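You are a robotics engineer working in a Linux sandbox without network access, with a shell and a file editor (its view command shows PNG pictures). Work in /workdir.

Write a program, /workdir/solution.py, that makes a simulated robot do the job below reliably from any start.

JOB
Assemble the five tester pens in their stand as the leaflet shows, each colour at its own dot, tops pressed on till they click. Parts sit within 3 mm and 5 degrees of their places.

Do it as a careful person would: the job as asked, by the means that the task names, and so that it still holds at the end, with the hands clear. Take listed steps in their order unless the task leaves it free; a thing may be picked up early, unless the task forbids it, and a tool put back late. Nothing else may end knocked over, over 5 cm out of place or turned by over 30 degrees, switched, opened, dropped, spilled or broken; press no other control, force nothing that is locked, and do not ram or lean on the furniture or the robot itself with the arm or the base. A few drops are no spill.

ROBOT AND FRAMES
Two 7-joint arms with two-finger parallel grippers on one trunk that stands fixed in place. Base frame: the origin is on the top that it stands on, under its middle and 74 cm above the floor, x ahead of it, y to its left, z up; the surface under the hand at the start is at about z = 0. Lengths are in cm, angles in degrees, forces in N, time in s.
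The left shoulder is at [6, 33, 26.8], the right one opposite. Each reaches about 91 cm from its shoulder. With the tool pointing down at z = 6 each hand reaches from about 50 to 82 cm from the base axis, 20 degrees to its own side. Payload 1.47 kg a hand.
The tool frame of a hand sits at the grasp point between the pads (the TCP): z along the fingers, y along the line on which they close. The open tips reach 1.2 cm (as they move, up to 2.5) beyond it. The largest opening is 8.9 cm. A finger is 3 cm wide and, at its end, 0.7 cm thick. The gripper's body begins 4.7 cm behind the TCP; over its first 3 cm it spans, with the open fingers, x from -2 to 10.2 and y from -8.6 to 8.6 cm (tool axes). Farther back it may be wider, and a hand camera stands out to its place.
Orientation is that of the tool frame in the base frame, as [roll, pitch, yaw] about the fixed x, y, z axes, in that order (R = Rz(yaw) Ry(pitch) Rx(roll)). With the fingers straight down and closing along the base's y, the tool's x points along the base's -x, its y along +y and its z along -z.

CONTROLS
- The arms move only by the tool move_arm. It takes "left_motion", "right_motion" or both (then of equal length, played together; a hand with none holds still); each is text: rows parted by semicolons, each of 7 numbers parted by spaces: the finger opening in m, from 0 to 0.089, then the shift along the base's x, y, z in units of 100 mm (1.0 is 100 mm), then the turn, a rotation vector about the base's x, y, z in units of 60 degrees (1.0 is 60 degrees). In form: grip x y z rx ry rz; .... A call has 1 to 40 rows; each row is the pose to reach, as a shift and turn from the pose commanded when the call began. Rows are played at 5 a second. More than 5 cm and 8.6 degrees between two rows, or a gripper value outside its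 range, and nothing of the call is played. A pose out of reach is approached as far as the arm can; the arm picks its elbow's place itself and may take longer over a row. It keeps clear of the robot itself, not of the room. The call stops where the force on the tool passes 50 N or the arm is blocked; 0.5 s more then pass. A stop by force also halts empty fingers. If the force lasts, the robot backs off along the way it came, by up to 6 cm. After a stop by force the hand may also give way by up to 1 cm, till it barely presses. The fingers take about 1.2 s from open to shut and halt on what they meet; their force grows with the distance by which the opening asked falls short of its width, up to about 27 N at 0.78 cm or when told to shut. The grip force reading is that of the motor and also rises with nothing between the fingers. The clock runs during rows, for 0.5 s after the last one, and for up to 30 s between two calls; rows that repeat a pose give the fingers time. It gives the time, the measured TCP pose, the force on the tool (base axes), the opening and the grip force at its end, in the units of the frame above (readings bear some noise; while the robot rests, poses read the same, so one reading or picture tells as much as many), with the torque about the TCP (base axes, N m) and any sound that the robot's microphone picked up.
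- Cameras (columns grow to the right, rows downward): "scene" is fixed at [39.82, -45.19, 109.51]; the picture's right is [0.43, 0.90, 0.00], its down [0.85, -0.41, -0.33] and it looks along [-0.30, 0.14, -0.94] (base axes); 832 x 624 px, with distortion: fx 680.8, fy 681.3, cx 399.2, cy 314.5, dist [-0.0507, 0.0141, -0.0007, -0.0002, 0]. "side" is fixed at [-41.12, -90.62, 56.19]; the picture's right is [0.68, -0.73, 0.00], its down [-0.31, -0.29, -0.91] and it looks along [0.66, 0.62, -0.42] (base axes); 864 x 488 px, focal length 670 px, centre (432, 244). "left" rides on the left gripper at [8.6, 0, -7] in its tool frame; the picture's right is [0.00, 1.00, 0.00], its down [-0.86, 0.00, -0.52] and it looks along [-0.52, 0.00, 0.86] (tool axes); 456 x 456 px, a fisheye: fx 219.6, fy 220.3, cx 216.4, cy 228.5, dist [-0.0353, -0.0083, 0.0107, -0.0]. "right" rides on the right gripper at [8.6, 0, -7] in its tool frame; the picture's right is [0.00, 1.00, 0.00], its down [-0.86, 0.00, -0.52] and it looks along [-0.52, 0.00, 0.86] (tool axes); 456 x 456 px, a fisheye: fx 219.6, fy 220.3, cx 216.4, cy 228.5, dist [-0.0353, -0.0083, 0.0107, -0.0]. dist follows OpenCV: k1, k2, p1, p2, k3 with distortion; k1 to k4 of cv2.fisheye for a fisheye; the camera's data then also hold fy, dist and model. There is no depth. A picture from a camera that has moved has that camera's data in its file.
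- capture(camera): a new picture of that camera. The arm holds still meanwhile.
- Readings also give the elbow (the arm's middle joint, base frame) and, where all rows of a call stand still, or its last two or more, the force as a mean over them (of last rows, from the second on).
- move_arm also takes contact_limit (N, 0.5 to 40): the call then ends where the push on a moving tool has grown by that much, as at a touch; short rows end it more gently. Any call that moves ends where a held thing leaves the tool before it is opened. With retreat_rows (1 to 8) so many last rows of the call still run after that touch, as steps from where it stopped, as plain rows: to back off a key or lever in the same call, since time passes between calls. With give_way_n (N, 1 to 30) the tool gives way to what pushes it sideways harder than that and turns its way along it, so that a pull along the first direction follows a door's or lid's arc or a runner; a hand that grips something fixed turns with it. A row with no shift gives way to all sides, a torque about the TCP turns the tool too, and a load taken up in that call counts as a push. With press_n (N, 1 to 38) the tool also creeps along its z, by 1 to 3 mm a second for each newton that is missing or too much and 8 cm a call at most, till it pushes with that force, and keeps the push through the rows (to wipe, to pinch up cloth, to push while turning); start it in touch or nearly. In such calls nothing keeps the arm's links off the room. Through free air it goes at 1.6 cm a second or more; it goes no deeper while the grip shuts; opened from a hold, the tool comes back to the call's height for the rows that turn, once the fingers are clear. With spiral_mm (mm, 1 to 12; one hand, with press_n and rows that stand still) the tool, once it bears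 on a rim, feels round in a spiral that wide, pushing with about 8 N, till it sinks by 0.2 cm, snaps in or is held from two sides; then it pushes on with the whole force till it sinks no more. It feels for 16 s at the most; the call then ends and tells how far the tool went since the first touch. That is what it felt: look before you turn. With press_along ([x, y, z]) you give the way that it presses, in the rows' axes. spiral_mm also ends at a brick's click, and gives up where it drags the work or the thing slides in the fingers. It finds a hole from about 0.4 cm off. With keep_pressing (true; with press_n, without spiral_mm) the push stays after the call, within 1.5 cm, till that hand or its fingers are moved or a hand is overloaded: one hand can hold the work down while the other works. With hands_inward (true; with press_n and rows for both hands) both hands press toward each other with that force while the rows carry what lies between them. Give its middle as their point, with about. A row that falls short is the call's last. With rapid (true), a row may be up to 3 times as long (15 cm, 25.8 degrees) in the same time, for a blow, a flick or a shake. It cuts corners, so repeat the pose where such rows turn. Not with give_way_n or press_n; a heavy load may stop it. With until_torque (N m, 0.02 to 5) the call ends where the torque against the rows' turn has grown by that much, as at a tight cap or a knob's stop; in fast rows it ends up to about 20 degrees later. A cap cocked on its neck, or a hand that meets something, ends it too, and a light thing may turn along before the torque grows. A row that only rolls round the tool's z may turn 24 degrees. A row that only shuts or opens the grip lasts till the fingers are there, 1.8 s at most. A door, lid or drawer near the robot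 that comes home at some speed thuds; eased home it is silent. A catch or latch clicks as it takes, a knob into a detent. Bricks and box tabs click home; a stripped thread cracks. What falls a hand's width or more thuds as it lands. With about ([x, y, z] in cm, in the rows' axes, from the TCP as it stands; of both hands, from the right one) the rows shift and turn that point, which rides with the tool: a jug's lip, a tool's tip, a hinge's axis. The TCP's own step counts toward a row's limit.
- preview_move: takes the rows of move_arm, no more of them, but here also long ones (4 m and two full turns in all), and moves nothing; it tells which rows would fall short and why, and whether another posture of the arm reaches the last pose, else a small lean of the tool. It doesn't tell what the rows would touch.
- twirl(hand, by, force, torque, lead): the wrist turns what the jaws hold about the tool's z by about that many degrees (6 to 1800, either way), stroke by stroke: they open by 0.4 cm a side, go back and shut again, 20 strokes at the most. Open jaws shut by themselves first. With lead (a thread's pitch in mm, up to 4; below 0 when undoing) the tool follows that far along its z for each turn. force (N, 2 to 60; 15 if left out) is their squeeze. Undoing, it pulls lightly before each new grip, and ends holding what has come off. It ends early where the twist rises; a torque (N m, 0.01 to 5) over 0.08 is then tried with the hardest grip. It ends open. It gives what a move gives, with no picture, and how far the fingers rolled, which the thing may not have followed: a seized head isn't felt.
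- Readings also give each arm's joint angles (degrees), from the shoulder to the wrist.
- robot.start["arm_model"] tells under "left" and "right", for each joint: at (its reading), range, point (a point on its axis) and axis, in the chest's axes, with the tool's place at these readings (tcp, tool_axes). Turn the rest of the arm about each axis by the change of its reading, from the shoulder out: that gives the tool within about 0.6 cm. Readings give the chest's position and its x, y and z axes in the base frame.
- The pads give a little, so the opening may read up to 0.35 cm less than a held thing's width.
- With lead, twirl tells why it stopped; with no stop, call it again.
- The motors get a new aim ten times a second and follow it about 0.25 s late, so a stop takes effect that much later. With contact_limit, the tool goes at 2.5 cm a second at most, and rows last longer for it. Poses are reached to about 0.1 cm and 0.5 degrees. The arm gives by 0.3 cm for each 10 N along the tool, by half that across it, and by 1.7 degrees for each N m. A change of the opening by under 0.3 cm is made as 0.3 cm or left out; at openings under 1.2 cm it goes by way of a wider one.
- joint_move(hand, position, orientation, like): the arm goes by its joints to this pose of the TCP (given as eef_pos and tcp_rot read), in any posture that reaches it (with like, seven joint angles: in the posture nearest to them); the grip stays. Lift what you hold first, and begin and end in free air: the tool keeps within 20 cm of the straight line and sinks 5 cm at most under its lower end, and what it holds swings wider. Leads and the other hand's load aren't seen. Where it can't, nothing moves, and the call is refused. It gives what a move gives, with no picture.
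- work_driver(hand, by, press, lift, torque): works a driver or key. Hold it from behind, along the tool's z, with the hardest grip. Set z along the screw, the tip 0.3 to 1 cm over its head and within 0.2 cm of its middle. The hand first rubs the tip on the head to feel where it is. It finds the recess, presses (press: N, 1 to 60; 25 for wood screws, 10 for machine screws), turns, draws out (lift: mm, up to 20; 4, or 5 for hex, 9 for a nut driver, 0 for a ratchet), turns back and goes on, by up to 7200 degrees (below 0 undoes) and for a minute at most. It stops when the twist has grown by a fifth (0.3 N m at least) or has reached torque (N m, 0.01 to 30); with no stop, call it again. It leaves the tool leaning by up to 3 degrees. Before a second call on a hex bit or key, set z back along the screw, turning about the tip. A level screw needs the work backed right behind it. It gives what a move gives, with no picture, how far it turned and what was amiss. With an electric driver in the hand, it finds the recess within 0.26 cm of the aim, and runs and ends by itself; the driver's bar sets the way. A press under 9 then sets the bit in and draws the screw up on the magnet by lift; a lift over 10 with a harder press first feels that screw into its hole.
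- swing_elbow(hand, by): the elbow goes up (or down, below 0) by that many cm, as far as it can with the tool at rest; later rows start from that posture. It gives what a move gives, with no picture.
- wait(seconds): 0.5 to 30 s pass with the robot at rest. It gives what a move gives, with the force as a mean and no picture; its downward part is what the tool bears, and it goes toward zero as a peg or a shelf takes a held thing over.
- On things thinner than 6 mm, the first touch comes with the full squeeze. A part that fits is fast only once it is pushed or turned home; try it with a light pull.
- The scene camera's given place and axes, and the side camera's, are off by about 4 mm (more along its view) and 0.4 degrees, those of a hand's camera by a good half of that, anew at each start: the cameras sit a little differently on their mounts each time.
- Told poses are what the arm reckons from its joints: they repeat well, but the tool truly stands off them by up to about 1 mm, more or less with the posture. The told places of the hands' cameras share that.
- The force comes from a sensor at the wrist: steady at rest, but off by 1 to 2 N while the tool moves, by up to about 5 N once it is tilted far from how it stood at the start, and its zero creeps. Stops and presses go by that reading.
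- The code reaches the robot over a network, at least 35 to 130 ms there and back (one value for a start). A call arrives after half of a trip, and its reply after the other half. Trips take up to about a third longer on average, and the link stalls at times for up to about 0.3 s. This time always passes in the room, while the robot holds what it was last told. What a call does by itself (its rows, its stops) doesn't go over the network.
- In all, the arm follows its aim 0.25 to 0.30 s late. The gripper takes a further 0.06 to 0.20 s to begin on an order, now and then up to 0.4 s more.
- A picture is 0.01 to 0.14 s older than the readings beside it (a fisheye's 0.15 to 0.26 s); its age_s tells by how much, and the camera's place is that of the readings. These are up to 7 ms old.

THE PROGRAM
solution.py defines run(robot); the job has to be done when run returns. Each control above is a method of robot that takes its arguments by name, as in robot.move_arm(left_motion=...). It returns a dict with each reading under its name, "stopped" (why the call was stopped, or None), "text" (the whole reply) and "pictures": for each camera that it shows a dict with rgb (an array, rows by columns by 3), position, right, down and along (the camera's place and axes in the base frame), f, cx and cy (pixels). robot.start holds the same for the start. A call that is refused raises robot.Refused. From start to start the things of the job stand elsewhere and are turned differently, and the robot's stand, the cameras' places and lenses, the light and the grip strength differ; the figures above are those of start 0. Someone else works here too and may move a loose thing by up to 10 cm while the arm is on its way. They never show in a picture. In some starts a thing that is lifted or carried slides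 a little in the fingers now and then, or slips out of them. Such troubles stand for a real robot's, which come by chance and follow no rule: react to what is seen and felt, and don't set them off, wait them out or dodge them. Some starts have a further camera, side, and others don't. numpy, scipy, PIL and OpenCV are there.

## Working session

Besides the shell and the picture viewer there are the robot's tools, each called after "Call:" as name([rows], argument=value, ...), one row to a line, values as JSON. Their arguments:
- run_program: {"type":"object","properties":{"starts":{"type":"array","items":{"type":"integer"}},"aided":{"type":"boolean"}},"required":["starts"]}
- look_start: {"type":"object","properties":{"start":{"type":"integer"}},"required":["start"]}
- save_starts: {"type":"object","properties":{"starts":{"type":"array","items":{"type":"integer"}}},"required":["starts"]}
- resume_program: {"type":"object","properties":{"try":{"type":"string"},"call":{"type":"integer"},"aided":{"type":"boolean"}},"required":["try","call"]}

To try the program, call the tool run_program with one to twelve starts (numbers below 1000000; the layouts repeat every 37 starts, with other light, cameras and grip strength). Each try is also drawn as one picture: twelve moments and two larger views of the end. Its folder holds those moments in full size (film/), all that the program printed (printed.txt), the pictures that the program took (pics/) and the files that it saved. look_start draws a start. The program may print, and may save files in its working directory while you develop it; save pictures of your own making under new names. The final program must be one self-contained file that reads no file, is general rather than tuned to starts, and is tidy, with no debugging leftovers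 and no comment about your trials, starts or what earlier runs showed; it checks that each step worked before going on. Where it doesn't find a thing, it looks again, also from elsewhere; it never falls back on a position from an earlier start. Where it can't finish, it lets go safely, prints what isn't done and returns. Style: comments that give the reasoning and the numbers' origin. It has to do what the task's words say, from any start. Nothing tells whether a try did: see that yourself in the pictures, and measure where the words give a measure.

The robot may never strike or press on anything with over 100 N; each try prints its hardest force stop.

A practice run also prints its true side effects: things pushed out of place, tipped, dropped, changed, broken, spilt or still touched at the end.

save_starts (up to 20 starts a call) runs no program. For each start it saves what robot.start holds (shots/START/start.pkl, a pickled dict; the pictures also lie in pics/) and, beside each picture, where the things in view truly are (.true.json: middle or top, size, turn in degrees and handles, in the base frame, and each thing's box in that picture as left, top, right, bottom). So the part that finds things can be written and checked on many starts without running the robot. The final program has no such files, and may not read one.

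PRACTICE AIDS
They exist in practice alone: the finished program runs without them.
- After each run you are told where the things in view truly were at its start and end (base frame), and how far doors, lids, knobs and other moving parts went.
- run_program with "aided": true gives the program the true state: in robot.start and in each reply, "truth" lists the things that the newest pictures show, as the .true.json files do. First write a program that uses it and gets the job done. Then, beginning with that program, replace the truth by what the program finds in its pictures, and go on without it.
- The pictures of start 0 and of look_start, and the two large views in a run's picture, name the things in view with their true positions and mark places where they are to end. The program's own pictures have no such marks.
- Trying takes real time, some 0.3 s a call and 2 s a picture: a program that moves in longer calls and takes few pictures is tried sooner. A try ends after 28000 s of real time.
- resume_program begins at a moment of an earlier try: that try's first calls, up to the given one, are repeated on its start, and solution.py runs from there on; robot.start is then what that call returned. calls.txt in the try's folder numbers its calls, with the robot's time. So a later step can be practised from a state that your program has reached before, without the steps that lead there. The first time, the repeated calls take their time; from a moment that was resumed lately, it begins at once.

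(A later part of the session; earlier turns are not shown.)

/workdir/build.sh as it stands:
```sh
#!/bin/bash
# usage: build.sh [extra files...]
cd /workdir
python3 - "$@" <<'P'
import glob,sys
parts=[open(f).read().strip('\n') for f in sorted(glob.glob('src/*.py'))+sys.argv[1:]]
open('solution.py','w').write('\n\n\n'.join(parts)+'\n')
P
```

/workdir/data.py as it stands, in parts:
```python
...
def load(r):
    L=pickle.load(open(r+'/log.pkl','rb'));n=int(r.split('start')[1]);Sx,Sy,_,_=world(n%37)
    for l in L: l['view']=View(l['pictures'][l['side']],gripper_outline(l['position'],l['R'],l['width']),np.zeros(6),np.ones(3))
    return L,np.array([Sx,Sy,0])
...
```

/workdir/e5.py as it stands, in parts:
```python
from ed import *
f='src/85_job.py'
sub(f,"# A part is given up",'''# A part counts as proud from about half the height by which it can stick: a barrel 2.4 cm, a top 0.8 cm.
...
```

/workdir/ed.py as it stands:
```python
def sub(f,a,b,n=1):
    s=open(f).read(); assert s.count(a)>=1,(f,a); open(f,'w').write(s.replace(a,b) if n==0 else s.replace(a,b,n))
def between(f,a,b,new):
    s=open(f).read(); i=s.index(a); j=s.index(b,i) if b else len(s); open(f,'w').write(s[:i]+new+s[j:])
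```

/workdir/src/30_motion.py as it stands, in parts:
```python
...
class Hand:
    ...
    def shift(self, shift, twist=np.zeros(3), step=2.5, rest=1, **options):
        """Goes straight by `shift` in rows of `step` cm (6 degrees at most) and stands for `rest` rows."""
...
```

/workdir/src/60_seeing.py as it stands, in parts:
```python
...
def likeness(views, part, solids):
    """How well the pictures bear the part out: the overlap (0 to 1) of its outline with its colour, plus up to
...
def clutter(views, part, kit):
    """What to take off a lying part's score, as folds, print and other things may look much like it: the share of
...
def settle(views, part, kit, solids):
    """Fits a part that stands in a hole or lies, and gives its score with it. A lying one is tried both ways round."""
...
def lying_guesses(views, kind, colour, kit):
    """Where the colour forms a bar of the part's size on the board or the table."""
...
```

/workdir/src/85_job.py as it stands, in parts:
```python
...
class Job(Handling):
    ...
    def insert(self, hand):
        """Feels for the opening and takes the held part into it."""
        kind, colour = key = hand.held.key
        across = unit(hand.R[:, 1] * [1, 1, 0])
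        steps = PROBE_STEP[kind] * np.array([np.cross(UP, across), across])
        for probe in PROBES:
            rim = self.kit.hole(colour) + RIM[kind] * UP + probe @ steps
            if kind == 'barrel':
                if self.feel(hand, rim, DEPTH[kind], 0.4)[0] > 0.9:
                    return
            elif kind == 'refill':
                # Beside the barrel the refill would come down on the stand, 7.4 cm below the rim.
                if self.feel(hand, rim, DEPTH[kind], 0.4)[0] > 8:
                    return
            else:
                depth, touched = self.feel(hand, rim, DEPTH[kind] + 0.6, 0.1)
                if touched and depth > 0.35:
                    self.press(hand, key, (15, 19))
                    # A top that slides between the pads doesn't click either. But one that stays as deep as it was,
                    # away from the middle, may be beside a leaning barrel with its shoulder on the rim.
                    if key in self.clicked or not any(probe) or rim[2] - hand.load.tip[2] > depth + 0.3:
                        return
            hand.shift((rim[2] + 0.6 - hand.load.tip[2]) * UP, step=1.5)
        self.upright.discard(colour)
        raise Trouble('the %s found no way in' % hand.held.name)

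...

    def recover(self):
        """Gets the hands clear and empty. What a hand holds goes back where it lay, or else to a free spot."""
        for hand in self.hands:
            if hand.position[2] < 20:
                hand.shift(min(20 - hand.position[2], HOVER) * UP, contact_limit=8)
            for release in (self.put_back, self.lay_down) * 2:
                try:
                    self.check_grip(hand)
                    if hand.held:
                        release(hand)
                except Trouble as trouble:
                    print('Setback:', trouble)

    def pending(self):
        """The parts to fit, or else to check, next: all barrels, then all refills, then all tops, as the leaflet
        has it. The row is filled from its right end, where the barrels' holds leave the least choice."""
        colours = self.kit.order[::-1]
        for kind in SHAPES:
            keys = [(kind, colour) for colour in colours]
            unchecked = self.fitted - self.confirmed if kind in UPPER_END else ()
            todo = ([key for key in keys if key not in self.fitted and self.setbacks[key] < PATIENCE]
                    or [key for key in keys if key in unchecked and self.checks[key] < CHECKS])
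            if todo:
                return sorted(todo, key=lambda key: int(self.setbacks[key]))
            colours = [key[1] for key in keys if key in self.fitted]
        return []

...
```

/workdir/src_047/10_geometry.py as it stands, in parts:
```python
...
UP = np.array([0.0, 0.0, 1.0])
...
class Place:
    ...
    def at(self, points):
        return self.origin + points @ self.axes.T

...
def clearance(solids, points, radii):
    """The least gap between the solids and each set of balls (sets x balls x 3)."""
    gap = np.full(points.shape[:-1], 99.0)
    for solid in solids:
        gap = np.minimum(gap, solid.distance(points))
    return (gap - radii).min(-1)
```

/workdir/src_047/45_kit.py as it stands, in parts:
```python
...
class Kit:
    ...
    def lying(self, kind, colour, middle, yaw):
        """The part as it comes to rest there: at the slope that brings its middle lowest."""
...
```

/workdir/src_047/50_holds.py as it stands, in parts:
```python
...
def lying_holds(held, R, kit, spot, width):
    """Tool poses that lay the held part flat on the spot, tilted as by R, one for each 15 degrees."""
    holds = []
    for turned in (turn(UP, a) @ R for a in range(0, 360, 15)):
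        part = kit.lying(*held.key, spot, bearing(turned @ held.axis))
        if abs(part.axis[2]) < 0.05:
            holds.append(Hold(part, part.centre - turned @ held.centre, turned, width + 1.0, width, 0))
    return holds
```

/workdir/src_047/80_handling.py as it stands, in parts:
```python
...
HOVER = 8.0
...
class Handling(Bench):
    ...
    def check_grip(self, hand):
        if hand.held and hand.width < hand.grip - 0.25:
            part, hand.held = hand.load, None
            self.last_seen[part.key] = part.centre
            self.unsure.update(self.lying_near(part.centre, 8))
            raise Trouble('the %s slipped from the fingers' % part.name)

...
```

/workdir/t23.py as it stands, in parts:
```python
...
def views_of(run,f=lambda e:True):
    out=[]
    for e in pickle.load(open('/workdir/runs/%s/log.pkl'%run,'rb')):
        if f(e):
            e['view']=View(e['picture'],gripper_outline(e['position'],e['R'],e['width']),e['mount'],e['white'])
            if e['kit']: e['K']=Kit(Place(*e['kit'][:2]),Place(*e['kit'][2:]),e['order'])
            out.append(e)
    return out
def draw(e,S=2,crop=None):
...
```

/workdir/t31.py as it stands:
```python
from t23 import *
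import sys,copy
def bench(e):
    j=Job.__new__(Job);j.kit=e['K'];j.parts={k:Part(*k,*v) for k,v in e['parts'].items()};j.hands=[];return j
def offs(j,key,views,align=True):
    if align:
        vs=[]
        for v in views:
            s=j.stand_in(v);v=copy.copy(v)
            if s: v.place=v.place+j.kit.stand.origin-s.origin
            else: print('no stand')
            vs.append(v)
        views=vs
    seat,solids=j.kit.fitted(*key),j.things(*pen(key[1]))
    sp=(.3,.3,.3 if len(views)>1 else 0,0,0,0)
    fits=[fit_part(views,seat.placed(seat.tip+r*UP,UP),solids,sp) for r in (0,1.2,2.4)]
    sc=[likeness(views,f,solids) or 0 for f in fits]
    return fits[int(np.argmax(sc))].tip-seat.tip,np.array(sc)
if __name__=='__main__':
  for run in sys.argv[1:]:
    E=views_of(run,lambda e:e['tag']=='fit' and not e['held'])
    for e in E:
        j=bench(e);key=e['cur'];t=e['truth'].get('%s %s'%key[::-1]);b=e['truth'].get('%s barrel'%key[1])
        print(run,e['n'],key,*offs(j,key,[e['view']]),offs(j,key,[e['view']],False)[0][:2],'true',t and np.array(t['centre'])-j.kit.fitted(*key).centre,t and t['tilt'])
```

Call:
run_program(starts=[131,136,141,143,139,112,114,116,118,123], aided=true)

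```text
start 131: the program ran to its end; ended at 1036 s after 563 calls; force stops 0; side effects: none; picture: runs/048_start131/film.png
truly, at the start (base frame, cm): black pen barrel middle [26.9, 7.4, 2.7], turned -90.0 degrees; bare black refill middle [30.5, -36.3, 6.6], turned -90.0 degrees; blue pen barrel middle [26.9, 20.0, 2.7], turned -90.0 degrees; bare blue refill middle [30.5, -48.8, 6.6], turned -90.0 degrees; red pen barrel middle [26.9, 11.6, 2.7], turned -90.0 degrees; bare red refill middle [30.5, -40.4, 6.6], turned -90.0 degrees; green pen barrel middle [26.9, 3.2, 2.7], turned -90.0 degrees; bare green refill middle [30.5, -32.1, 6.6], turned -90.0 degrees; orange pen barrel middle [26.9, 15.8, 2.7], turned -90.0 degrees; bare orange refill middle [30.5, -44.6, 6.6], turned -90.0 degrees; black pen top middle [22.6, -40.5, 3.5], turned -90.0 degrees; blue pen top middle [26.1, -44.1, 1.5], turned 12.0 degrees; red pen top middle [27.1, -47.9, 1.5], turned 57.0 degrees; green pen top middle [22.6, -32.1, 3.5], turned -90.0 degrees; orange pen top middle [22.6, -36.3, 3.5], turned -90.0 degrees; tester pen leaflet middle [53.9, -7.3, 13.3], turned -86.0 degrees
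truly, at the end (base frame, cm): black pen barrel middle [26.6, -6.0, 7.4], turned 111.0 degrees; bare black refill middle [26.6, -6.0, 6.9], turned -57.0 degrees; blue pen barrel middle [26.5, -10.3, 7.4], turned 118.0 degrees; bare blue refill middle [26.5, -10.3, 6.9], turned -31.0 degrees; red pen barrel middle [26.6, -14.5, 7.4], turned -124.0 degrees; bare red refill middle [26.6, -14.5, 6.9], turned -177.0 degrees; green pen barrel middle [26.6, -18.6, 7.4], turned -135.0 degrees; bare green refill middle [26.6, -18.6, 6.9], turned -60.0 degrees; orange pen barrel middle [26.5, -22.8, 7.4], turned -157.0 degrees; bare orange refill middle [26.5, -22.8, 6.9], turned -38.0 degrees; black pen top middle [26.6, -6.0, 14.3], turned -83.0 degrees; blue pen top middle [26.5, -10.3, 14.3], turned -144.0 degrees; red pen top middle [26.6, -14.5, 14.3], turned -15.0 degrees; green pen top middle [26.6, -18.6, 14.3], turned -62.0 degrees; orange pen top middle [26.5, -22.8, 14.3], turned -82.0 degrees
#432 push r [ 8.5  0.  90.   0.1] [ 0.02 -5.9 ] f 4 c2.1 gone 6.0
#448 push r [ 5.5  0.  90.   0.1] [ 0.01 -3.4 ] f 4 c1.8 gone 3.4
END missing [] n 563 cpu 81

start 136: the program ran to its end; ended at 1109 s after 643 calls; force stops 0; side effects: none; picture: runs/048_start136/film.png
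truly, at the start (base frame, cm): black pen barrel middle [21.9, 2.4, 2.7], turned -90.0 degrees; bare black refill middle [25.5, -41.4, 6.6], turned -90.0 degrees; blue pen barrel middle [21.9, 15.0, 2.7], turned -90.0 degrees; bare blue refill middle [25.5, -53.8, 6.6], turned -90.0 degrees; red pen barrel middle [21.9, 6.6, 2.7], turned -90.0 degrees; bare red refill middle [25.5, -45.4, 6.6], turned -90.0 degrees; green pen barrel middle [21.9, -1.8, 2.7], turned -90.0 degrees; bare green refill middle [25.5, -37.2, 6.6], turned -90.0 degrees; orange pen barrel middle [21.9, 10.8, 2.7], turned -90.0 degrees; bare orange refill middle [25.5, -49.7, 6.6], turned -90.0 degrees; black pen top middle [23.0, -48.0, 1.5], turned 31.0 degrees; blue pen top middle [17.6, -49.7, 3.5], turned -90.0 degrees; red pen top middle [22.5, -51.5, 1.5], turned 123.0 degrees; green pen top middle [17.6, -37.1, 3.5], turned -90.0 degrees; orange pen top middle [21.2, -43.0, 1.5], turned 42.0 degrees; tester pen leaflet middle [47.1, -23.5, 13.3], turned -95.0 degrees
truly, at the end (base frame, cm): black pen barrel middle [21.6, -11.2, 7.4], turned 157.0 degrees; bare black refill middle [21.6, -11.2, 6.9], turned -51.0 degrees; blue pen barrel middle [21.6, -15.4, 7.4], turned 157.0 degrees; bare blue refill middle [21.6, -15.4, 6.9], turned -33.0 degrees; red pen barrel middle [21.6, -19.5, 7.4], turned 141.0 degrees; bare red refill middle [21.6, -19.5, 6.9], turned -67.0 degrees; green pen barrel middle [21.5, -23.7, 7.4], turned 157.0 degrees; bare green refill middle [21.5, -23.7, 6.9], turned -57.0 degrees; orange pen barrel middle [21.7, -27.9, 7.4], turned 124.0 degrees; bare orange refill middle [21.7, -27.8, 6.9], turned -42.0 degrees; black pen top middle [21.6, -11.2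, 14.3], turned -46.0 degrees; blue pen top middle [21.6, -15.4, 14.3], turned -48.0 degrees; red pen top middle [21.6, -19.5, 14.3], turned 176.0 degrees; green pen top middle [21.5, -23.7, 14.3], turned -91.0 degrees; orange pen top middle [21.7, -27.9, 14.3], turned -146.0 degrees
#64 survey misses [('top', 'black')]
  #392 search top black
#513 push r [  8.5   0.  -90.   -0.1] [-0.  -6.4] f 4 c4.4 gone 6.4
END missing [] n 643 cpu 82

start 141: the program ran to its end; ended at 1214 s after 721 calls; force stops 0; side effects: none; picture: runs/048_start141/film.png
truly, at the start (base frame, cm): black pen barrel middle [26.9, 7.4, 2.7], turned -90.0 degrees; bare black refill middle [30.5, -36.3, 6.6], turned -90.0 degrees; blue pen barrel middle [26.9, 20.0, 2.7], turned -90.0 degrees; bare blue refill middle [30.5, -48.8, 6.6], turned -90.0 degrees; red pen barrel middle [26.9, 11.6, 2.7], turned -90.0 degrees; bare red refill middle [30.5, -40.4, 6.6], turned -90.0 degrees; green pen barrel middle [26.9, 3.2, 2.7], turned -90.0 degrees; bare green refill middle [30.5, -32.1, 6.6], turned -90.0 degrees; orange pen barrel middle [26.9, 15.8, 2.7], turned -90.0 degrees; bare orange refill middle [30.5, -44.6, 6.6], turned -90.0 degrees; black pen top middle [27.7, -41.9, 1.5], turned -22.0 degrees; blue pen top middle [28.0, -45.1, 1.5], turned -14.0 degrees; red pen top middle [25.3, -52.3, 1.5], turned 72.0 degrees; green pen top middle [22.6, -32.1, 3.5], turned -90.0 degrees; orange pen top middle [19.9, -36.7, 1.5], turned -11.0 degrees; blue letter tile middle [8.8, -83.9, 4.1], turned -90.0 degrees
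truly, at the end (base frame, cm): black pen barrel middle [28.3, -6.1, 7.4], turned -155.0 degrees; bare black refill middle [28.3, -6.1, 6.9], turned -54.0 degrees; blue pen barrel middle [28.7, -10.3, 7.4], turned 159.0 degrees; bare blue refill middle [28.7, -10.3, 6.9], turned -32.0 degrees; red pen barrel middle [28.8, -14.5, 7.4], turned -109.0 degrees; bare red refill middle [28.8, -14.6, 6.9], turned -53.0 degrees; green pen barrel middle [29.1, -18.7, 7.4], turned -119.0 degrees; bare green refill middle [29.0, -18.7, 6.9], turned -63.0 degrees; orange pen barrel middle [29.2, -22.9, 7.4], turned 116.0 degrees; bare orange refill middle [29.2, -22.9, 6.9], turned -53.0 degrees; black pen top middle [28.3, -6.1, 14.3], turned 96.0 degrees; blue pen top middle [28.7, -10.3, 14.3], turned -171.0 degrees; red pen top middle [28.8, -14.5, 14.3], turned 100.0 degrees; green pen top middle [29.1, -18.7, 14.3], turned -45.0 degrees; orange pen top middle [29.2, -22.9, 14.3], turned -60.0 degrees
#444 push r [  5.  24. -90. -40.] [ 4.6  -0.01] f 15 c3.5 gone 4.5
  #477 review stand [ 28.03 -14.6    5.93] 3.0 board [ 29.   -14.53   0.94] 3.2
#597 push r [ 8.5  0.  90.  -0.1] [ 0.35 -6.39] f 4 c3.4 gone 6.3
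END missing [] n 721 cpu 82

start 143: the program ran to its end; ended at 1151 s after 706 calls; force stops 0; side effects: none; picture: runs/048_start143/film.png
truly, at the start (base frame, cm): black pen barrel middle [21.9, 27.4, 2.7], turned -90.0 degrees; bare black refill middle [25.5, -16.3, 6.6], turned -90.0 degrees; blue pen barrel middle [21.9, 40.0, 2.7], turned -90.0 degrees; bare blue refill middle [25.5, -28.8, 6.6], turned -90.0 degrees; red pen barrel middle [21.9, 31.6, 2.7], turned -90.0 degrees; bare red refill middle [25.5, -20.4, 6.6], turned -90.0 degrees; green pen barrel middle [21.9, 23.2, 2.7], turned -90.0 degrees; bare green refill middle [25.5, -12.1, 6.6], turned -90.0 degrees; orange pen barrel middle [21.9, 35.8, 2.7], turned -90.0 degrees; bare orange refill middle [25.5, -24.6, 6.6], turned -90.0 degrees; black pen top middle [21.5, -20.1, 1.5], turned -45.0 degrees; blue pen top middle [22.2, -23.1, 1.5], turned -38.0 degrees; red pen top middle [15.0, -25.0, 1.5], turned -15.0 degrees; green pen top middle [17.6, -12.1, 3.5], turned -90.0 degrees; orange pen top middle [17.6, -16.3, 3.5], turned -90.0 degrees; tester pen leaflet middle [49.4, 2.8, 13.3], turned -91.0 degrees
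truly, at the end (base frame, cm): black pen barrel middle [23.5, 13.8, 7.4], turned 116.0 degrees; bare black refill middle [23.5, 13.8, 6.9], turned -75.0 degrees; blue pen barrel middle [23.7, 9.5, 7.4], turned 116.0 degrees; bare blue refill middle [23.7, 9.6, 6.9], turned -98.0 degrees; red pen barrel middle [24.0, 5.5, 7.4], turned 114.0 degrees; bare red refill middle [24.0, 5.5, 6.9], turned -99.0 degrees; green pen barrel middle [24.1, 1.3, 7.4], turned 114.0 degrees; bare green refill middle [24.1, 1.3, 6.9], turned -83.0 degrees; orange pen barrel middle [24.4, -2.9, 7.4], turned 116.0 degrees; bare orange refill middle [24.4, -2.9, 6.9], turned -31.0 degrees; black pen top middle [23.5, 13.8, 14.3], turned 164.0 degrees; blue pen top middle [23.7, 9.5, 14.3], turned -6.0 degrees; red pen top middle [24.0, 5.5, 14.3], turned 30.0 degrees; green pen top middle [24.1, 1.3, 14.3], turned -54.0 degrees; orange pen top middle [24.4, -2.9, 14.3], turned -159.0 degrees
#430 push l [  5.  24.  90. -10.] [ 4.6  -0.01] f 15 c1.6 gone 4.1
  #464 review stand [23.17  5.34  5.96] 3.4 board [24.12  5.39  0.92] 3.1
#577 push l [  8.5   0.  -90.  -10. ] [ 0.35 -6.39] f 4 c1.9 gone 6.4
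#589 push l [  8.5  14.  -90.  -10. ] [ 0.35 -6.39] f 4 c2.4 gone 6.4
#601 push l [  8.5  14.  -90.  -10. ] [ 0.13 -2.4 ] f 4 c2.4 gone 2.4
#660 take top blue r [30.   2.5 -1. ] c0.3/10 op 2.3 [ 0.05  0.07 -0.07] tilt 90
END missing [] n 706 cpu 89

start 139: the program ran to its end; ended at 1632 s after 949 calls; force stops 0; side effects: none; picture: runs/048_start139/film.png
truly, at the start (base frame, cm): black pen barrel middle [21.9, 17.4, 2.7], turned -90.0 degrees; bare black refill middle [25.5, -26.4, 6.6], turned -90.0 degrees; blue pen barrel middle [21.9, 30.0, 2.7], turned -90.0 degrees; bare blue refill middle [25.5, -38.8, 6.6], turned -90.0 degrees; red pen barrel middle [21.9, 21.6, 2.7], turned -90.0 degrees; bare red refill middle [25.5, -30.4, 6.6], turned -90.0 degrees; green pen barrel middle [21.9, 13.2, 2.7], turned -90.0 degrees; bare green refill middle [25.5, -22.2, 6.6], turned -90.0 degrees; orange pen barrel middle [21.9, 25.8, 2.7], turned -90.0 degrees; bare orange refill middle [25.5, -34.7, 6.6], turned -90.0 degrees; black pen top middle [17.6, -30.5, 3.5], turned -90.0 degrees; blue pen top middle [21.2, -32.1, 1.5], turned -5.0 degrees; red pen top middle [20.8, -35.3, 1.5], turned 15.0 degrees; green pen top middle [14.7, -23.1, 1.5], turned -31.0 degrees; orange pen top middle [17.6, -26.3, 3.5], turned -90.0 degrees; tester pen leaflet middle [44.3, -2.4, 13.3], turned -96.0 degrees
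truly, at the end (base frame, cm): black pen barrel middle [21.5, 7.0, 7.4], turned 121.0 degrees; bare black refill middle [21.4, 7.0, 6.9], turned -92.0 degrees; blue pen barrel middle [21.5, 2.7, 7.4], turned 159.0 degrees; bare blue refill middle [21.5, 2.7, 6.9], turned -55.0 degrees; red pen barrel middle [21.6, -1.5, 7.4], turned 115.0 degrees; bare red refill middle [21.6, -1.5, 6.9], turned -77.0 degrees; green pen barrel middle [21.6, -5.6, 7.4], turned 114.0 degrees; bare green refill middle [21.6, -5.7, 6.9], turned -78.0 degrees; orange pen barrel middle [21.7, -9.8, 7.4], turned 120.0 degrees; black pen top middle [21.5, 7.0, 14.3], turned 120.0 degrees; blue pen top middle [21.5, 2.7, 14.3], turned 19.0 degrees; red pen top middle [21.6, -1.5, 14.3], turned 69.0 degrees; green pen top middle [21.6, -5.6, 14.3], turned 41.0 degrees; orange pen top middle [21.7, -9.8, 14.3], turned 154.0 degrees
  #381 feel ('top', 'orange') 0.02* 0.69*
#431 push r [  5.  24. -90. -10.] [-0.   4.6] f 15 c1.7 gone 3.8
  #464 review stand [20.78 -1.54  5.94] 0.7 board [21.73 -1.38  0.92] 0.7
#592 push l [  8.5  14.  -90.   -0.1] [ 0.08 -6.4 ] f 4 c1.9 gone 6.4
#608 push l [  5.   24.  -90.   -0.1] [ 0.05 -4.4 ] f 4 c2.2 gone 4.4
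#625 push l [ 5. 24. 90. 10.] [ 0.03 -2.4 ] f 4 c6.9 gone 2.4
  #895 REFUSED left 
END missing [] n 949 cpu 167

start 112: the program ran to its end; ended at 1021 s after 593 calls; force stops 0; side effects: none; picture: runs/048_start112/film.png
truly, at the start (base frame, cm): black pen barrel middle [31.9, 17.4, 2.7], turned -90.0 degrees; bare black refill middle [35.5, -26.4, 6.6], turned -90.0 degrees; blue pen barrel middle [31.9, 30.0, 2.7], turned -90.0 degrees; bare blue refill middle [35.5, -38.8, 6.6], turned -90.0 degrees; red pen barrel middle [31.9, 21.6, 2.7], turned -90.0 degrees; bare red refill middle [35.5, -30.4, 6.6], turned -90.0 degrees; green pen barrel middle [31.9, 13.2, 2.7], turned -90.0 degrees; bare green refill middle [35.5, -22.2, 6.6], turned -90.0 degrees; orange pen barrel middle [31.9, 25.8, 2.7], turned -90.0 degrees; bare orange refill middle [35.5, -34.7, 6.6], turned -90.0 degrees; black pen top middle [27.6, -30.5, 3.5], turned -90.0 degrees; blue pen top middle [31.9, -32.9, 1.5], turned 69.0 degrees; red pen top middle [24.6, -39.7, 1.5], turned -24.0 degrees; green pen top middle [27.6, -22.1, 3.5], turned -90.0 degrees; orange pen top middle [27.6, -26.3, 3.5], turned -90.0 degrees; pen tester stand middle [30.8, -4.5, 3.4], turned -90.0 degrees
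truly, at the end (base frame, cm): black pen barrel middle [31.5, 3.9, 7.4], turned -68.0 degrees; bare black refill middle [31.5, 4.0, 6.9], turned -79.0 degrees; blue pen barrel middle [31.6, -0.3, 7.4], turned 113.0 degrees; bare blue refill middle [31.6, -0.3, 6.9], turned -99.0 degrees; red pen barrel middle [31.7, -4.5, 7.4], turned -112.0 degrees; bare red refill middle [31.7, -4.5, 6.9], turned -56.0 degrees; green pen barrel middle [31.6, -8.7, 7.4], turned -104.0 degrees; bare green refill middle [31.6, -8.7, 6.9], turned -76.0 degrees; orange pen barrel middle [31.6, -13.0, 7.4], turned 108.0 degrees; bare orange refill middle [31.6, -13.0, 6.9], turned -55.0 degrees; black pen top middle [31.5, 3.9, 14.3], turned -63.0 degrees; blue pen top middle [31.6, -0.3, 14.3], turned -150.0 degrees; red pen top middle [31.7, -4.5, 14.3], turned 46.0 degrees; green pen top middle [31.6, -8.7, 14.3], turned -115.0 degrees; orange pen top middle [31.6, -13.0, 14.3], turned -39.0 degrees
  #340 feel ('refill', 'blue') -0.13* 7.29* 8.65
#502 push l [  5.   24.  -90.   -0.1] [-0.01 -4.4 ] f 4 c3.2 gone 4.4
  #542 HELD off red top [0.04 0.05 0.19] tilt 97
  #566 seat top orange 3 [ 0.05 -0.16  0.02] true [ 0.01 -0.03 -0.08]
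  #566 straighten top orange
END missing [] n 593 cpu 65

start 114: the program ran to its end; ended at 980 s after 577 calls; force stops 0; side effects: none; picture: runs/048_start114/film.png
truly, at the start (base frame, cm): black pen barrel middle [31.9, 7.4, 2.7], turned -90.0 degrees; bare black refill middle [35.5, -36.3, 6.6], turned -90.0 degrees; blue pen barrel middle [31.9, 20.0, 2.7], turned -90.0 degrees; bare blue refill middle [35.5, -48.8, 6.6], turned -90.0 degrees; red pen barrel middle [31.9, 11.6, 2.7], turned -90.0 degrees; bare red refill middle [35.5, -40.4, 6.6], turned -90.0 degrees; green pen barrel middle [31.9, 3.2, 2.7], turned -90.0 degrees; bare green refill middle [35.5, -32.1, 6.6], turned -90.0 degrees; orange pen barrel middle [31.9, 15.8, 2.7], turned -90.0 degrees; bare orange refill middle [35.5, -44.6, 6.6], turned -90.0 degrees; black pen top middle [31.0, -39.2, 1.5], turned -39.0 degrees; blue pen top middle [24.7, -49.4, 1.5], turned -28.0 degrees; red pen top middle [27.8, -54.4, 0.8], turned -119.0 degrees; green pen top middle [25.1, -29.5, 1.5], turned 160.0 degrees; orange pen top middle [27.6, -36.3, 3.5], turned -90.0 degrees; tester pen leaflet middle [56.3, -20.7, 13.3], turned -91.0 degrees
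truly, at the end (base frame, cm): black pen barrel middle [31.6, -6.1, 7.4], turned -99.0 degrees; bare black refill middle [31.6, -6.0, 6.9], turned -42.0 degrees; blue pen barrel middle [31.6, -10.3, 7.4], turned -112.0 degrees; bare blue refill middle [31.6, -10.2, 6.9], turned -33.0 degrees; red pen barrel middle [31.6, -14.5, 7.4], turned -113.0 degrees; bare red refill middle [31.5, -14.5, 6.9], turned -55.0 degrees; green pen barrel middle [31.6, -18.7, 7.4], turned -132.0 degrees; bare green refill middle [31.6, -18.7, 6.9], turned -74.0 degrees; orange pen barrel middle [31.6, -23.0, 7.4], turned 113.0 degrees; bare orange refill middle [31.6, -23.0, 6.9], turned -164.0 degrees; black pen top middle [31.6, -6.1, 14.3], turned 136.0 degrees; blue pen top middle [31.6, -10.3, 14.3], turned 139.0 degrees; red pen top middle [31.6, -14.5, 14.3], turned 156.0 degrees; green pen top middle [31.6, -18.7, 14.3], turned 145.0 degrees; orange pen top middle [31.6, -23.0, 14.3], turned -78.0 degrees
END missing [] n 577 cpu 59

start 116: the program ran to its end; ended at 1129 s after 641 calls; force stops 0; side effects: none; picture: runs/048_start116/film.png
truly, at the start (base frame, cm): black pen barrel middle [26.9, 7.4, 2.7], turned -90.0 degrees; bare black refill middle [30.5, -36.4, 6.6], turned -90.0 degrees; blue pen barrel middle [26.9, 20.0, 2.7], turned -90.0 degrees; bare blue refill middle [30.5, -48.8, 6.6], turned -90.0 degrees; red pen barrel middle [26.9, 11.6, 2.7], turned -90.0 degrees; bare red refill middle [30.5, -40.4, 6.6], turned -90.0 degrees; green pen barrel middle [26.9, 3.2, 2.7], turned -90.0 degrees; bare green refill middle [30.5, -32.2, 6.6], turned -90.0 degrees; orange pen barrel middle [26.9, 15.8, 2.7], turned -90.0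 degrees; bare orange refill middle [30.5, -44.7, 6.6], turned -90.0 degrees; black pen top middle [26.2, -40.4, 1.5], turned 57.0 degrees; blue pen top middle [20.0, -45.5, 1.5], turned -14.0 degrees; red pen top middle [32.1, -51.7, 1.5], turned 92.0 degrees; green pen top middle [19.6, -30.2, 1.5], turned 26.0 degrees; orange pen top middle [19.8, -36.7, 1.5], turned 14.0 degrees; sign post middle [14.8, -86.7, 7.0], turned -90.0 degrees
truly, at the end (base frame, cm): black pen barrel middle [26.6, -6.1, 7.4], turned 111.0 degrees; bare black refill middle [26.7, -6.1, 6.9], turned 167.0 degrees; blue pen barrel middle [26.6, -10.2, 7.4], turned 110.0 degrees; bare blue refill middle [26.6, -10.2, 6.9], turned -37.0 degrees; red pen barrel middle [26.6, -14.4, 7.4], turned -112.0 degrees; bare red refill middle [26.5, -14.4, 6.9], turned -57.0 degrees; green pen barrel middle [26.5, -18.6, 7.4], turned -113.0 degrees; bare green refill middle [26.5, -18.6, 6.9], turned -52.0 degrees; orange pen barrel middle [26.7, -22.9, 7.4], turned 120.0 degrees; bare orange refill middle [26.7, -22.9, 6.9], turned -48.0 degrees; black pen top middle [26.6, -6.1, 14.3], turned 103.0 degrees; blue pen top middle [26.6, -10.2, 14.3], turned 76.0 degrees; red pen top middle [26.6, -14.4, 14.3], turned -73.0 degrees; green pen top middle [26.5, -18.6, 14.3], turned 145.0 degrees; orange pen top middle [26.7, -22.9, 14.3], turned -66.0 degrees
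  #501 move r [24.34, 28.07, 10.57] F [0.7, -1.1, 0.4] w 0.36 ['stopped in row 4 (right hand): the held thing left the tool; the commanded pose is now the measured one']
Setback: the red top slipped from the fingers
  #502 move r [24.41, 28.09, 11.06] F [0.7, -0.5, -0.6] w 0.36 []
  #503 search top red
END missing [] n 641 cpu 70

start 118: the program ran to its end; ended at 1315 s after 709 calls; force stops 0; side effects: none; picture: runs/048_start118/film.png
truly, at the start (base frame, cm): black pen barrel middle [21.9, 12.4, 2.7], turned -90.0 degrees; bare black refill middle [25.5, -31.3, 6.6], turned -90.0 degrees; blue pen barrel middle [21.9, 25.0, 2.7], turned -90.0 degrees; bare blue refill middle [25.5, -43.8, 6.6], turned -90.0 degrees; red pen barrel middle [21.9, 16.6, 2.7], turned -90.0 degrees; bare red refill middle [25.5, -35.4, 6.6], turned -90.0 degrees; green pen barrel middle [21.9, 8.2, 2.7], turned -90.0 degrees; bare green refill middle [25.5, -27.1, 6.6], turned -90.0 degrees; orange pen barrel middle [21.9, 20.8, 2.7], turned -90.0 degrees; bare orange refill middle [25.5, -39.6, 6.6], turned -90.0 degrees; black pen top middle [17.6, -35.5, 3.5], turned -90.0 degrees; blue pen top middle [22.8, -41.2, 1.5], turned -15.0 degrees; red pen top middle [22.3, -45.1, 1.5], turned -5.0 degrees; green pen top middle [17.6, -27.1, 3.5], turned -90.0 degrees; orange pen top middle [15.0, -32.1, 1.5], turned -4.0 degrees; tester pen leaflet middle [43.4, -20.0, 13.3], turned -89.0 degrees
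truly, at the end (base frame, cm): black pen barrel middle [23.1, -1.1, 7.4], turned 130.0 degrees; bare black refill middle [23.1, -1.1, 6.9], turned -84.0 degrees; blue pen barrel middle [23.3, -5.4, 7.4], turned 128.0 degrees; bare blue refill middle [23.3, -5.4, 6.9], turned -41.0 degrees; red pen barrel middle [23.5, -9.5, 7.4], turned 114.0 degrees; bare red refill middle [23.5, -9.4, 6.9], turned -77.0 degrees; bare green refill middle [23.7, -13.6, 6.9], turned -73.0 degrees; orange pen barrel middle [23.9, -17.8, 7.4], turned 123.0 degrees; bare orange refill middle [23.9, -17.8, 6.9], turned -68.0 degrees; black pen top middle [23.1, -1.1, 14.3], turned 176.0 degrees; blue pen top middle [23.3, -5.4, 14.3], turned -46.0 degrees; red pen top middle [23.5, -9.5, 14.3], turned 130.0 degrees; green pen top middle [23.7, -13.7, 14.3], turned 170.0 degrees; orange pen top middle [23.9, -17.8, 14.3], turned 118.0 degrees
#414 push l [ 5. 24. 90. 32.] [ 4.6 -0. ] f 15 c5.3 gone 3.7
  #451 review stand [22.68 -9.53  5.91] 2.7 board [23.67 -9.46  0.91] 2.7
#588 push r [  8.5   0.   90.  -10. ] [ 0.19 -3.9 ] f 4 c3.7 gone 4.0
END missing [] n 709 cpu 97

start 123: the program ran to its end; ended at 1376 s after 819 calls; force stops 0; side effects: none; picture: runs/048_start123/film.png
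truly, at the start (base frame, cm): black pen barrel middle [26.9, 12.4, 2.7], turned -90.0 degrees; bare black refill middle [30.5, -31.3, 6.6], turned -90.0 degrees; blue pen barrel middle [26.9, 25.0, 2.7], turned -90.0 degrees; bare blue refill middle [30.5, -43.8, 6.6], turned -90.0 degrees; red pen barrel middle [26.9, 16.6, 2.7], turned -90.0 degrees; bare red refill middle [30.5, -35.4, 6.6], turned -90.0 degrees; green pen barrel middle [26.9, 8.2, 2.7], turned -90.0 degrees; bare green refill middle [30.5, -27.1, 6.6], turned -90.0 degrees; orange pen barrel middle [26.9, 20.8, 2.7], turned -90.0 degrees; bare orange refill middle [30.5, -39.6, 6.6], turned -90.0 degrees; black pen top middle [25.7, -33.8, 1.5], turned -29.0 degrees; blue pen top middle [27.1, -41.7, 1.5], turned 133.0 degrees; red pen top middle [27.6, -44.1, 1.5], turned 146.0 degrees; green pen top middle [22.6, -27.1, 3.5], turned -90.0 degrees; orange pen top middle [19.4, -31.9, 1.5], turned -36.0 degrees; pen tester stand middle [25.8, -9.5, 3.4], turned -90.0 degrees
truly, at the end (base frame, cm): black pen barrel middle [26.6, -1.1, 7.4], turned 157.0 degrees; bare black refill middle [26.6, -1.1, 6.9], turned -34.0 degrees; blue pen barrel middle [26.6, -5.4, 7.4], turned 125.0 degrees; bare blue refill middle [26.6, -5.4, 6.9], turned -134.0 degrees; red pen barrel middle [26.6, -9.5, 7.4], turned 158.0 degrees; bare red refill middle [26.6, -9.5, 6.9], turned -53.0 degrees; green pen barrel middle [26.6, -13.6, 7.4], turned -112.0 degrees; bare green refill middle [26.6, -13.6, 6.9], turned -79.0 degrees; orange pen barrel middle [26.5, -17.9, 7.4], turned 158.0 degrees; bare orange refill middle [26.5, -17.9, 6.9], turned -34.0 degrees; black pen top middle [26.6, -1.1, 14.3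], turned -71.0 degrees; blue pen top middle [26.6, -5.3, 14.3], turned -47.0 degrees; red pen top middle [26.6, -9.5, 14.3], turned -70.0 degrees; green pen top middle [26.6, -13.7, 14.3], turned -77.0 degrees; orange pen top middle [26.5, -17.9, 14.3], turned -38.0 degrees
truly, parts that move: door lever turns from 0 (shut) to 40 (open) degrees: -0 at the start, -0 to -0 on the way, -0 at the end
  #401 LEANS green top [ 0.36 -0.48 -0.  ] tilt 4
  #458 HELD off black top [ 0.23  0.07 -0.29] tilt 19
  #463 HELD off black top [ 0.26  0.02 -0.17] tilt 108
  #472 NO SNAP ('top', 'black') 0.87*
  #479 LEANS black top [  2.03  26.22 -12.8 ] tilt 90
  #487 seat top black 3 None true [  2.03  26.22 -12.8 ]
  #487 seat top green 3 [ 0.42 -0.5   0.13] true [ 0.36 -0.48 -0.  ]
  #487 straighten top black
Setback: the fingers missed the black top
  #498 join l [23.87, -4.18, 22.9] F [0.6, 0.9, -0.9] w 2.31 []
  #500 search top black
#585 push r [  8.5   0.  -90.   -0.1] [-0.  -4.9] f 4 c3.6 gone 4.9
  #589 straight black top [-0.07  0.02 -0.  ] tilt 0
#599 push r [  8.5   0.  -90.   -0.1] [-0.  -2.4] f 4 c1.8 gone 2.4
  #767 seat top green 3 [ 0.42 -0.51  0.1 ] true [ 0.36 -0.48 -0.  ]
  #767 straighten top green
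  #792 seat top green 3 [ 0.55 -0.12  0.11] true [ 0.56 -0.08 -0.  ]
  #792 straighten top green
  #810 straight green top [-0.04  0.02 -0.  ] tilt 0
END missing [] n 819 cpu 116
```

```bash
cd /workdir; grep -E '^  #(4[4-7][0-9]) ' runs/048_start123/all.txt | grep -v 'travel' | cut -c1-105 | head -22; OMP_NUM_THREADS=1 python3 - <<'P'
from t31 import *
E=views_of('048_start123',lambda e:430<e['n']<470)
print([(e['n'],e['tag'],e['held'] and e['held'][0],e['truth'].get('black top',{}).get('tilt')) for e in E])
S=views_of('048_start136',lambda e:e['n']<=64 and e['kit'])
n=views_of('048_start136',lambda e:e['n']>64)[0];j=bench(n)
V=[e['view'] for e in S if e['tag']=='look_at']
t=[e['truth']['black top'] for e in S if 'black top' in e['truth']][0]
for yaw in (t['yaw'],t['yaw']+90):
    p=j.kit.lying('top','black',np.array(t['centre']),yaw);s,p=settle(V[-11:],p,j.kit,j.kit.walls)
    print(s,p.centre,t['centre'],clearance(j.kit.walls,p.at(np.linspace(.2,.8,7)*p.length),0),clutter(V,p,j.kit))
cv2.imwrite('v/a.png',cv2.resize(np.hstack([draw(e)[150:850,150:750] for e in E[-4:]]),None,fx=.8,fy=.8,interpolation=cv2.INTER_AREA))
P
```

```text
  #440 move l [27.71, 12.41, 4.49] F [0.6, 1.1, -0.6] w 2.2 [] set_opening let_go [45.6, -9.4, -2.3, 163.
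  #441 move l [27.64, 12.49, 12.52] F [0.7, 0.8, -0.5] w 2.2 [] let_go set_down [44.9, -25.3, -1.4, 159.5
  #446 move l [31.38, 16.77, 10.32] F [0.8, 0.7, -0.7] w 2.2 [] set_opening visit [51.8, -17.8, -29.6, 15
  #450 move l [27.63, 12.62, 5.44] F [0.4, 0.8, -0.5] w 2.2 [] reach lower [58.9, -12.4, -17.3, 163.4, -7
  #451 move l [27.6, 12.51, 5.56] F [0.5, 0.8, -0.5] w 2.2 [] aim lower [59.0, -12.6, -17.2, 163.3, -7.6,
  #452 move l [27.61, 12.58, 3.51] F [0.2, 0.8, -0.6] w 2.2 [] lower take [59.7, -7.7, -17.8, 163.8, -5.8
  #453 move l [27.61, 12.58, 3.51] F [0.5, 0.8, -0.6] w 1.23 [] set_opening take [59.7, -7.7, -17.8, 163.
  #454 move l [27.61, 12.55, 11.53] F [0.3, 0.8, -0.7] w 1.23 [] take f [57.5, -24.4, -15.1, 160.0, -8.9,
  #467 move l [27.33, 0.69, 16.31] F [0.5, 0.7, -0.7] w 1.23 [] reach fit [35.8, 12.7, -19.0, 151.9, 90.4
  #468 move l [27.31, 0.69, 16.31] F [0.3, 0.7, -0.5] w 1.23 [] aim feel [35.8, 12.7, -19.0, 151.9, 90.4,
  #469 move l [27.29, 0.73, 14.83] F [0.4, 0.4, 0.0] w 1.23 ['stopped in row 18 (left hand): the force on
  #470 move l [27.43, 0.67, 14.78] F [0.4, 3.1, 14.1] w 1.23 [] press f [35.0, 17.4, -18.2, 150.3, 90.9, 
  #471 move l [27.42, 0.66, 14.77] F [0.7, 2.8, 19.1] w 1.23 [] press f [34.9, 17.8, -18.1, 150.2, 90.9, 
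  #472 move l [27.28, 0.69, 14.79] F [0.7, 1.1, 5.2] w 1.23 [] press f [35.1, 16.6, -18.2, 150.8, 90.9, 9
  #473 move l [27.27, 0.69, 14.79] F [0.3, 0.8, -0.9] w 2.12 [] set_opening let_go [35.1, 16.6, -18.1, 15
  #474 move l [27.2, 0.75, 21.56] F [0.3, 0.7, -0.8] w 2.12 [] let_go fit [35.2, 0.5, -18.5, 154.5, 89.0,
[(445, 'look_at', None, 110), (449, 'glance', None, 110), (458, 'fit', ('top', 'black'), 19), (463, 'look_at', ('top', 'black'), 108)]
0.8140076478914459 [ 23.08 -47.96   1.6 ] [23.0, -48.0, 1.5] 0.6541728643136993 0.0
0.8138875256973925 [ 23.08 -47.96   1.6 ] [23.0, -48.0, 1.5] 0.6534305696618605 0.0
```

View /workdir/v/a.png

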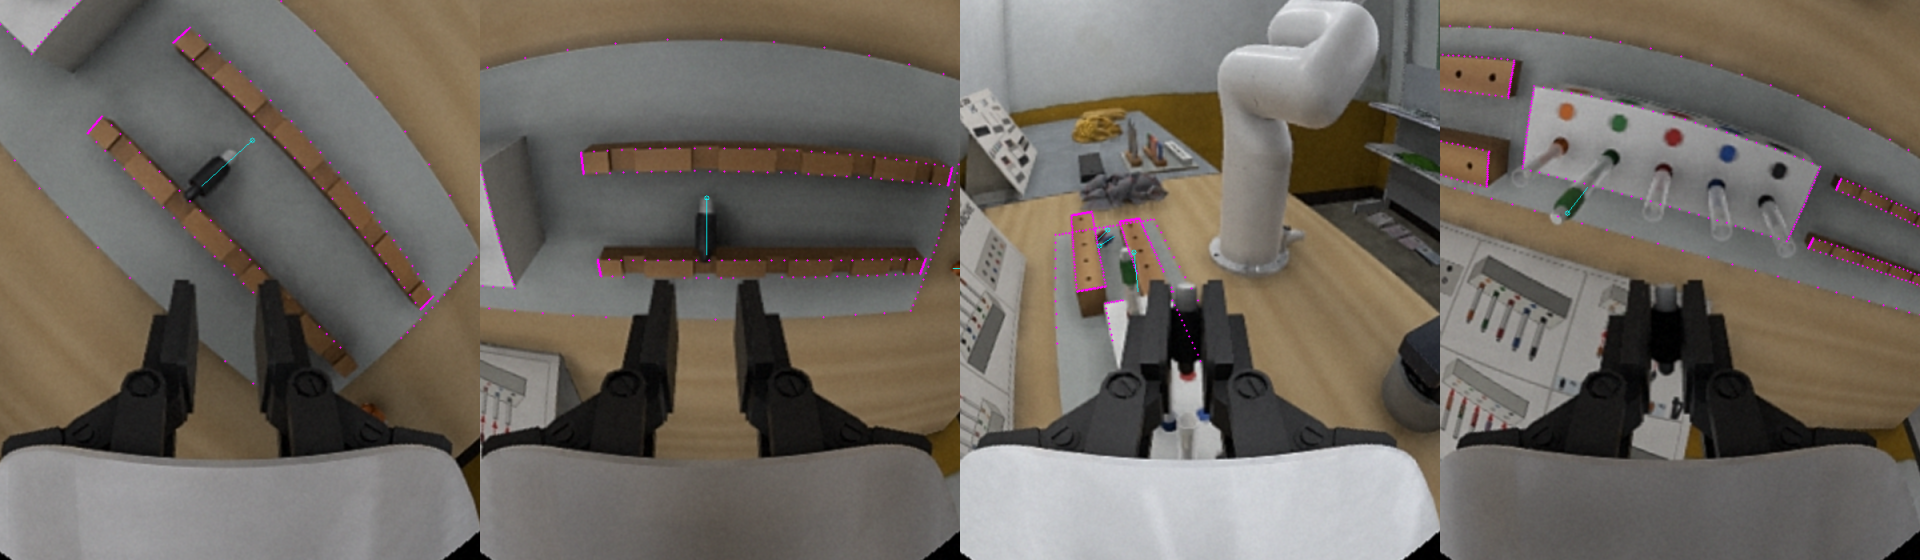

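```bash
cd /workdir; python3 - <<'P'
from ed import *
f='src/85_job.py'
sub(f,'''                    # A top that slides between the pads doesn't click either. But one that stays as deep as it was,
                    # away from the middle, may be beside a leaning barrel with its shoulder on the rim.
                    if key in self.clicked or not any(probe) or rim[2] - hand.load.tip[2] > depth + 0.3:
                        return
''','''                    # A top that slides between the pads is pushed home later. One that bears the force without
                    # a click is askew, or beside a leaning barrel with its shoulder on the rim.
                    if key in self.clicked or rim[2] - hand.load.tip[2] > depth + 0.2:
                        return
                    break
''')
between(f,"    def recover(self","    def pending(",'''    def recover(self):
        """Gets the hands clear and empty. What a hand holds goes back where it was or else to a free spot; for a top
        that lay, perhaps propped on something, the free spot is better."""
        for hand in self.hands:
            if hand.position[2] < 20:
                hand.shift(min(20 - hand.position[2], HOVER) * UP, contact_limit=8)
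            lay = hand.held and hand.held.kind == 'top' and not self.taken.part.upright
            for release in ((self.lay_down, self.put_back) if lay else (self.put_back, self.lay_down)) * 2:
                try:
                    self.check_grip(hand)
                    if hand.held:
                        release(hand)
                except Trouble as trouble:
                    print('Setback:', trouble)

''')
f='src/50_holds.py'
sub(f,'''    """Tool poses that lay the held part flat on the spot, tilted as by R, one for each 15 degrees."""''','''    """Tool poses that lay the held part flat on the spot, tilted as by R, one for each 15 degrees. A part that was
    taken loosely may sit 1.3 cm off along its axis, so both its ends get that much room."""''')
sub(f,'''        if abs(part.axis[2]) < 0.05:''','''        if abs(part.axis[2]) < 0.05 and clearance(kit.walls, part.at(np.array([-1.3, part.length + 1.3])), 0.4) > 0:''')
P
cat t14.py | head -70; OMP_NUM_THREADS=1 python3 - <<'P'
from t31 import *
S=views_of('048_start136',lambda e:e['n']<=64 and e['kit'])
n=views_of('048_start136',lambda e:e['n']>64)[0];j=bench(n)
V=[e['view'] for e in S if e['tag']=='look_at' and abs((e['view'].place+20*e['view'].axes[:,2]-j.kit.stand.origin)[1])>12]
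print(len(V))
for g in lying_guesses(V,'top','black',j.kit): print(g.centre,likeness(V,g,j.kit.walls),settle(V,g,j.kit,j.kit.walls)[0])
P
```

```text
from tw import *
def mkjob(i,flip=1):
    Sx,Sy,fix,parts=world(i)
    job=Job(Fake(i));job.kit=kit=Kit(Place([Sx+1,Sy,.9],0),Place([Sx,Sy,5.9],0),list(COLOURS));job.room=room_around(kit.board);job.board_home=kit.board.origin
    for h in job.hands: h.readings[h.side+'_joint angles']=Hand.REST.copy()
    job.hands[1].readings['right_joint angles']=Hand.REST+[0,20,0,0,0,0,0]
    for c in COLOURS:
        for k in ('barrel','refill'): job.parts[k,c]=kit.fitted(k,c);job.fitted.add((k,c))
        p=parts['top',c]
        job.parts['top',c]=p if p.upright else kit.lying('top',c,p.centre,bearing(p.axis*flip))
    return job
WAY=[0]
def dry(job):
    log=[]
    def push(option,way,force):
        WAY[0]=way
        log.append('%s %.0f,%.0f c%.1f'%(option.hand.side[0],*way[:2],option.cost));return np.linalg.norm(way)
    job.push=push;return log
if __name__=='__main__':
  for i in [int(a) for a in sys.argv[2:]] or range(int(sys.argv[1]),37,2):
    job=mkjob(i);out=[];t=time.time();log=dry(job);job.upright=set(COLOURS)
    def mk(f,tag):
        def g(k,bound):
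            p=job.parts[k]
            if k in job.laid_out and tag=='S': job.parts[k]=job.kit.fitted(*k);job.fitted.add(k);return True
            r=(tag=='S' or not p.upright) and job.plan(p,f(p),tag=='S',bound)
            if r:
                if not p.upright: out.append('%s:%s%s%s%.1f/%.0f'%(k[1][:3],tag,'e' if r.hold.width>3 else '','<' if r.hand.side=='left' else '',r.hold.cost,r.effort))
                if tag=='S': job.parts[k]=job.kit.fitted(*k);job.fitted.add(k)
                else: job.laid_out.add(k);job.parts[k]=job.kit.lying(*k,job.kit.board.at(np.array([-13.5,30,0])),0)
            return bool(r)
        return g
    job.fit,job.move_out=mk(square_holds,'S'),mk(loose_holds,'L')
    for n in range(20):
        job.confirmed=set(job.fitted);todo=job.pending();job.unsure=set()
        if not todo: break
        for step,k in job.steps(todo):
            m=len(log)
            if step(k): break
        else: break
        if len(log)>m:
            out.append('[%s %s %s]'%('SLIDE' if job.doubtful else 'sweep',k[1][:3],log[-1]))
        if job.doubtful:
            job.doubtful=False;d=WAY[0]*(1-.6/np.linalg.norm(WAY[0]));B=job.kit.board;piv=B.at(np.array([0,48,0]));d=d*.88
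            a=np.degrees(d[0]/74);T=turn(UP,a);d=d*[0,1,0]
            mv=lambda p:piv+T@(p-piv)+d
            job.kit.board=Place(mv(B.origin),B.yaw+a);job.kit.stand=Place(mv(job.kit.stand.origin),job.kit.stand.yaw+a)
            job.parts={b:p.placed(mv(p.tip),p.axis) if p.upright else job.kit.lying(*b,mv(p.centre),bearing(T@p.axis)) for b,p in job.parts.items()}
    print(i,*out,'STUCK' if todo else '',*[k[1] for k in todo],flush=True)
5
[20.54  2.26  1.6 ] 0.6624963754676235 0.5658624016787622
[ 23.1  -47.89   1.6 ] 0.7556307146733812 0.8138808410396344
[ 15.81 -69.8    0.7 ] 0.5385974110142746 -0.3842439959817444
[ 19.22 -74.3    0.7 ] 0.653438455923673 -0.31386000036352435
[18.29  2.26  2.72] 0.4172835085473342 0.48882925336154476
```

```bash
cd /workdir; ./build.sh dbg.py; python3 -c "import ast;ast.parse(open('solution.py').read())"
```

```text
(no output)
```

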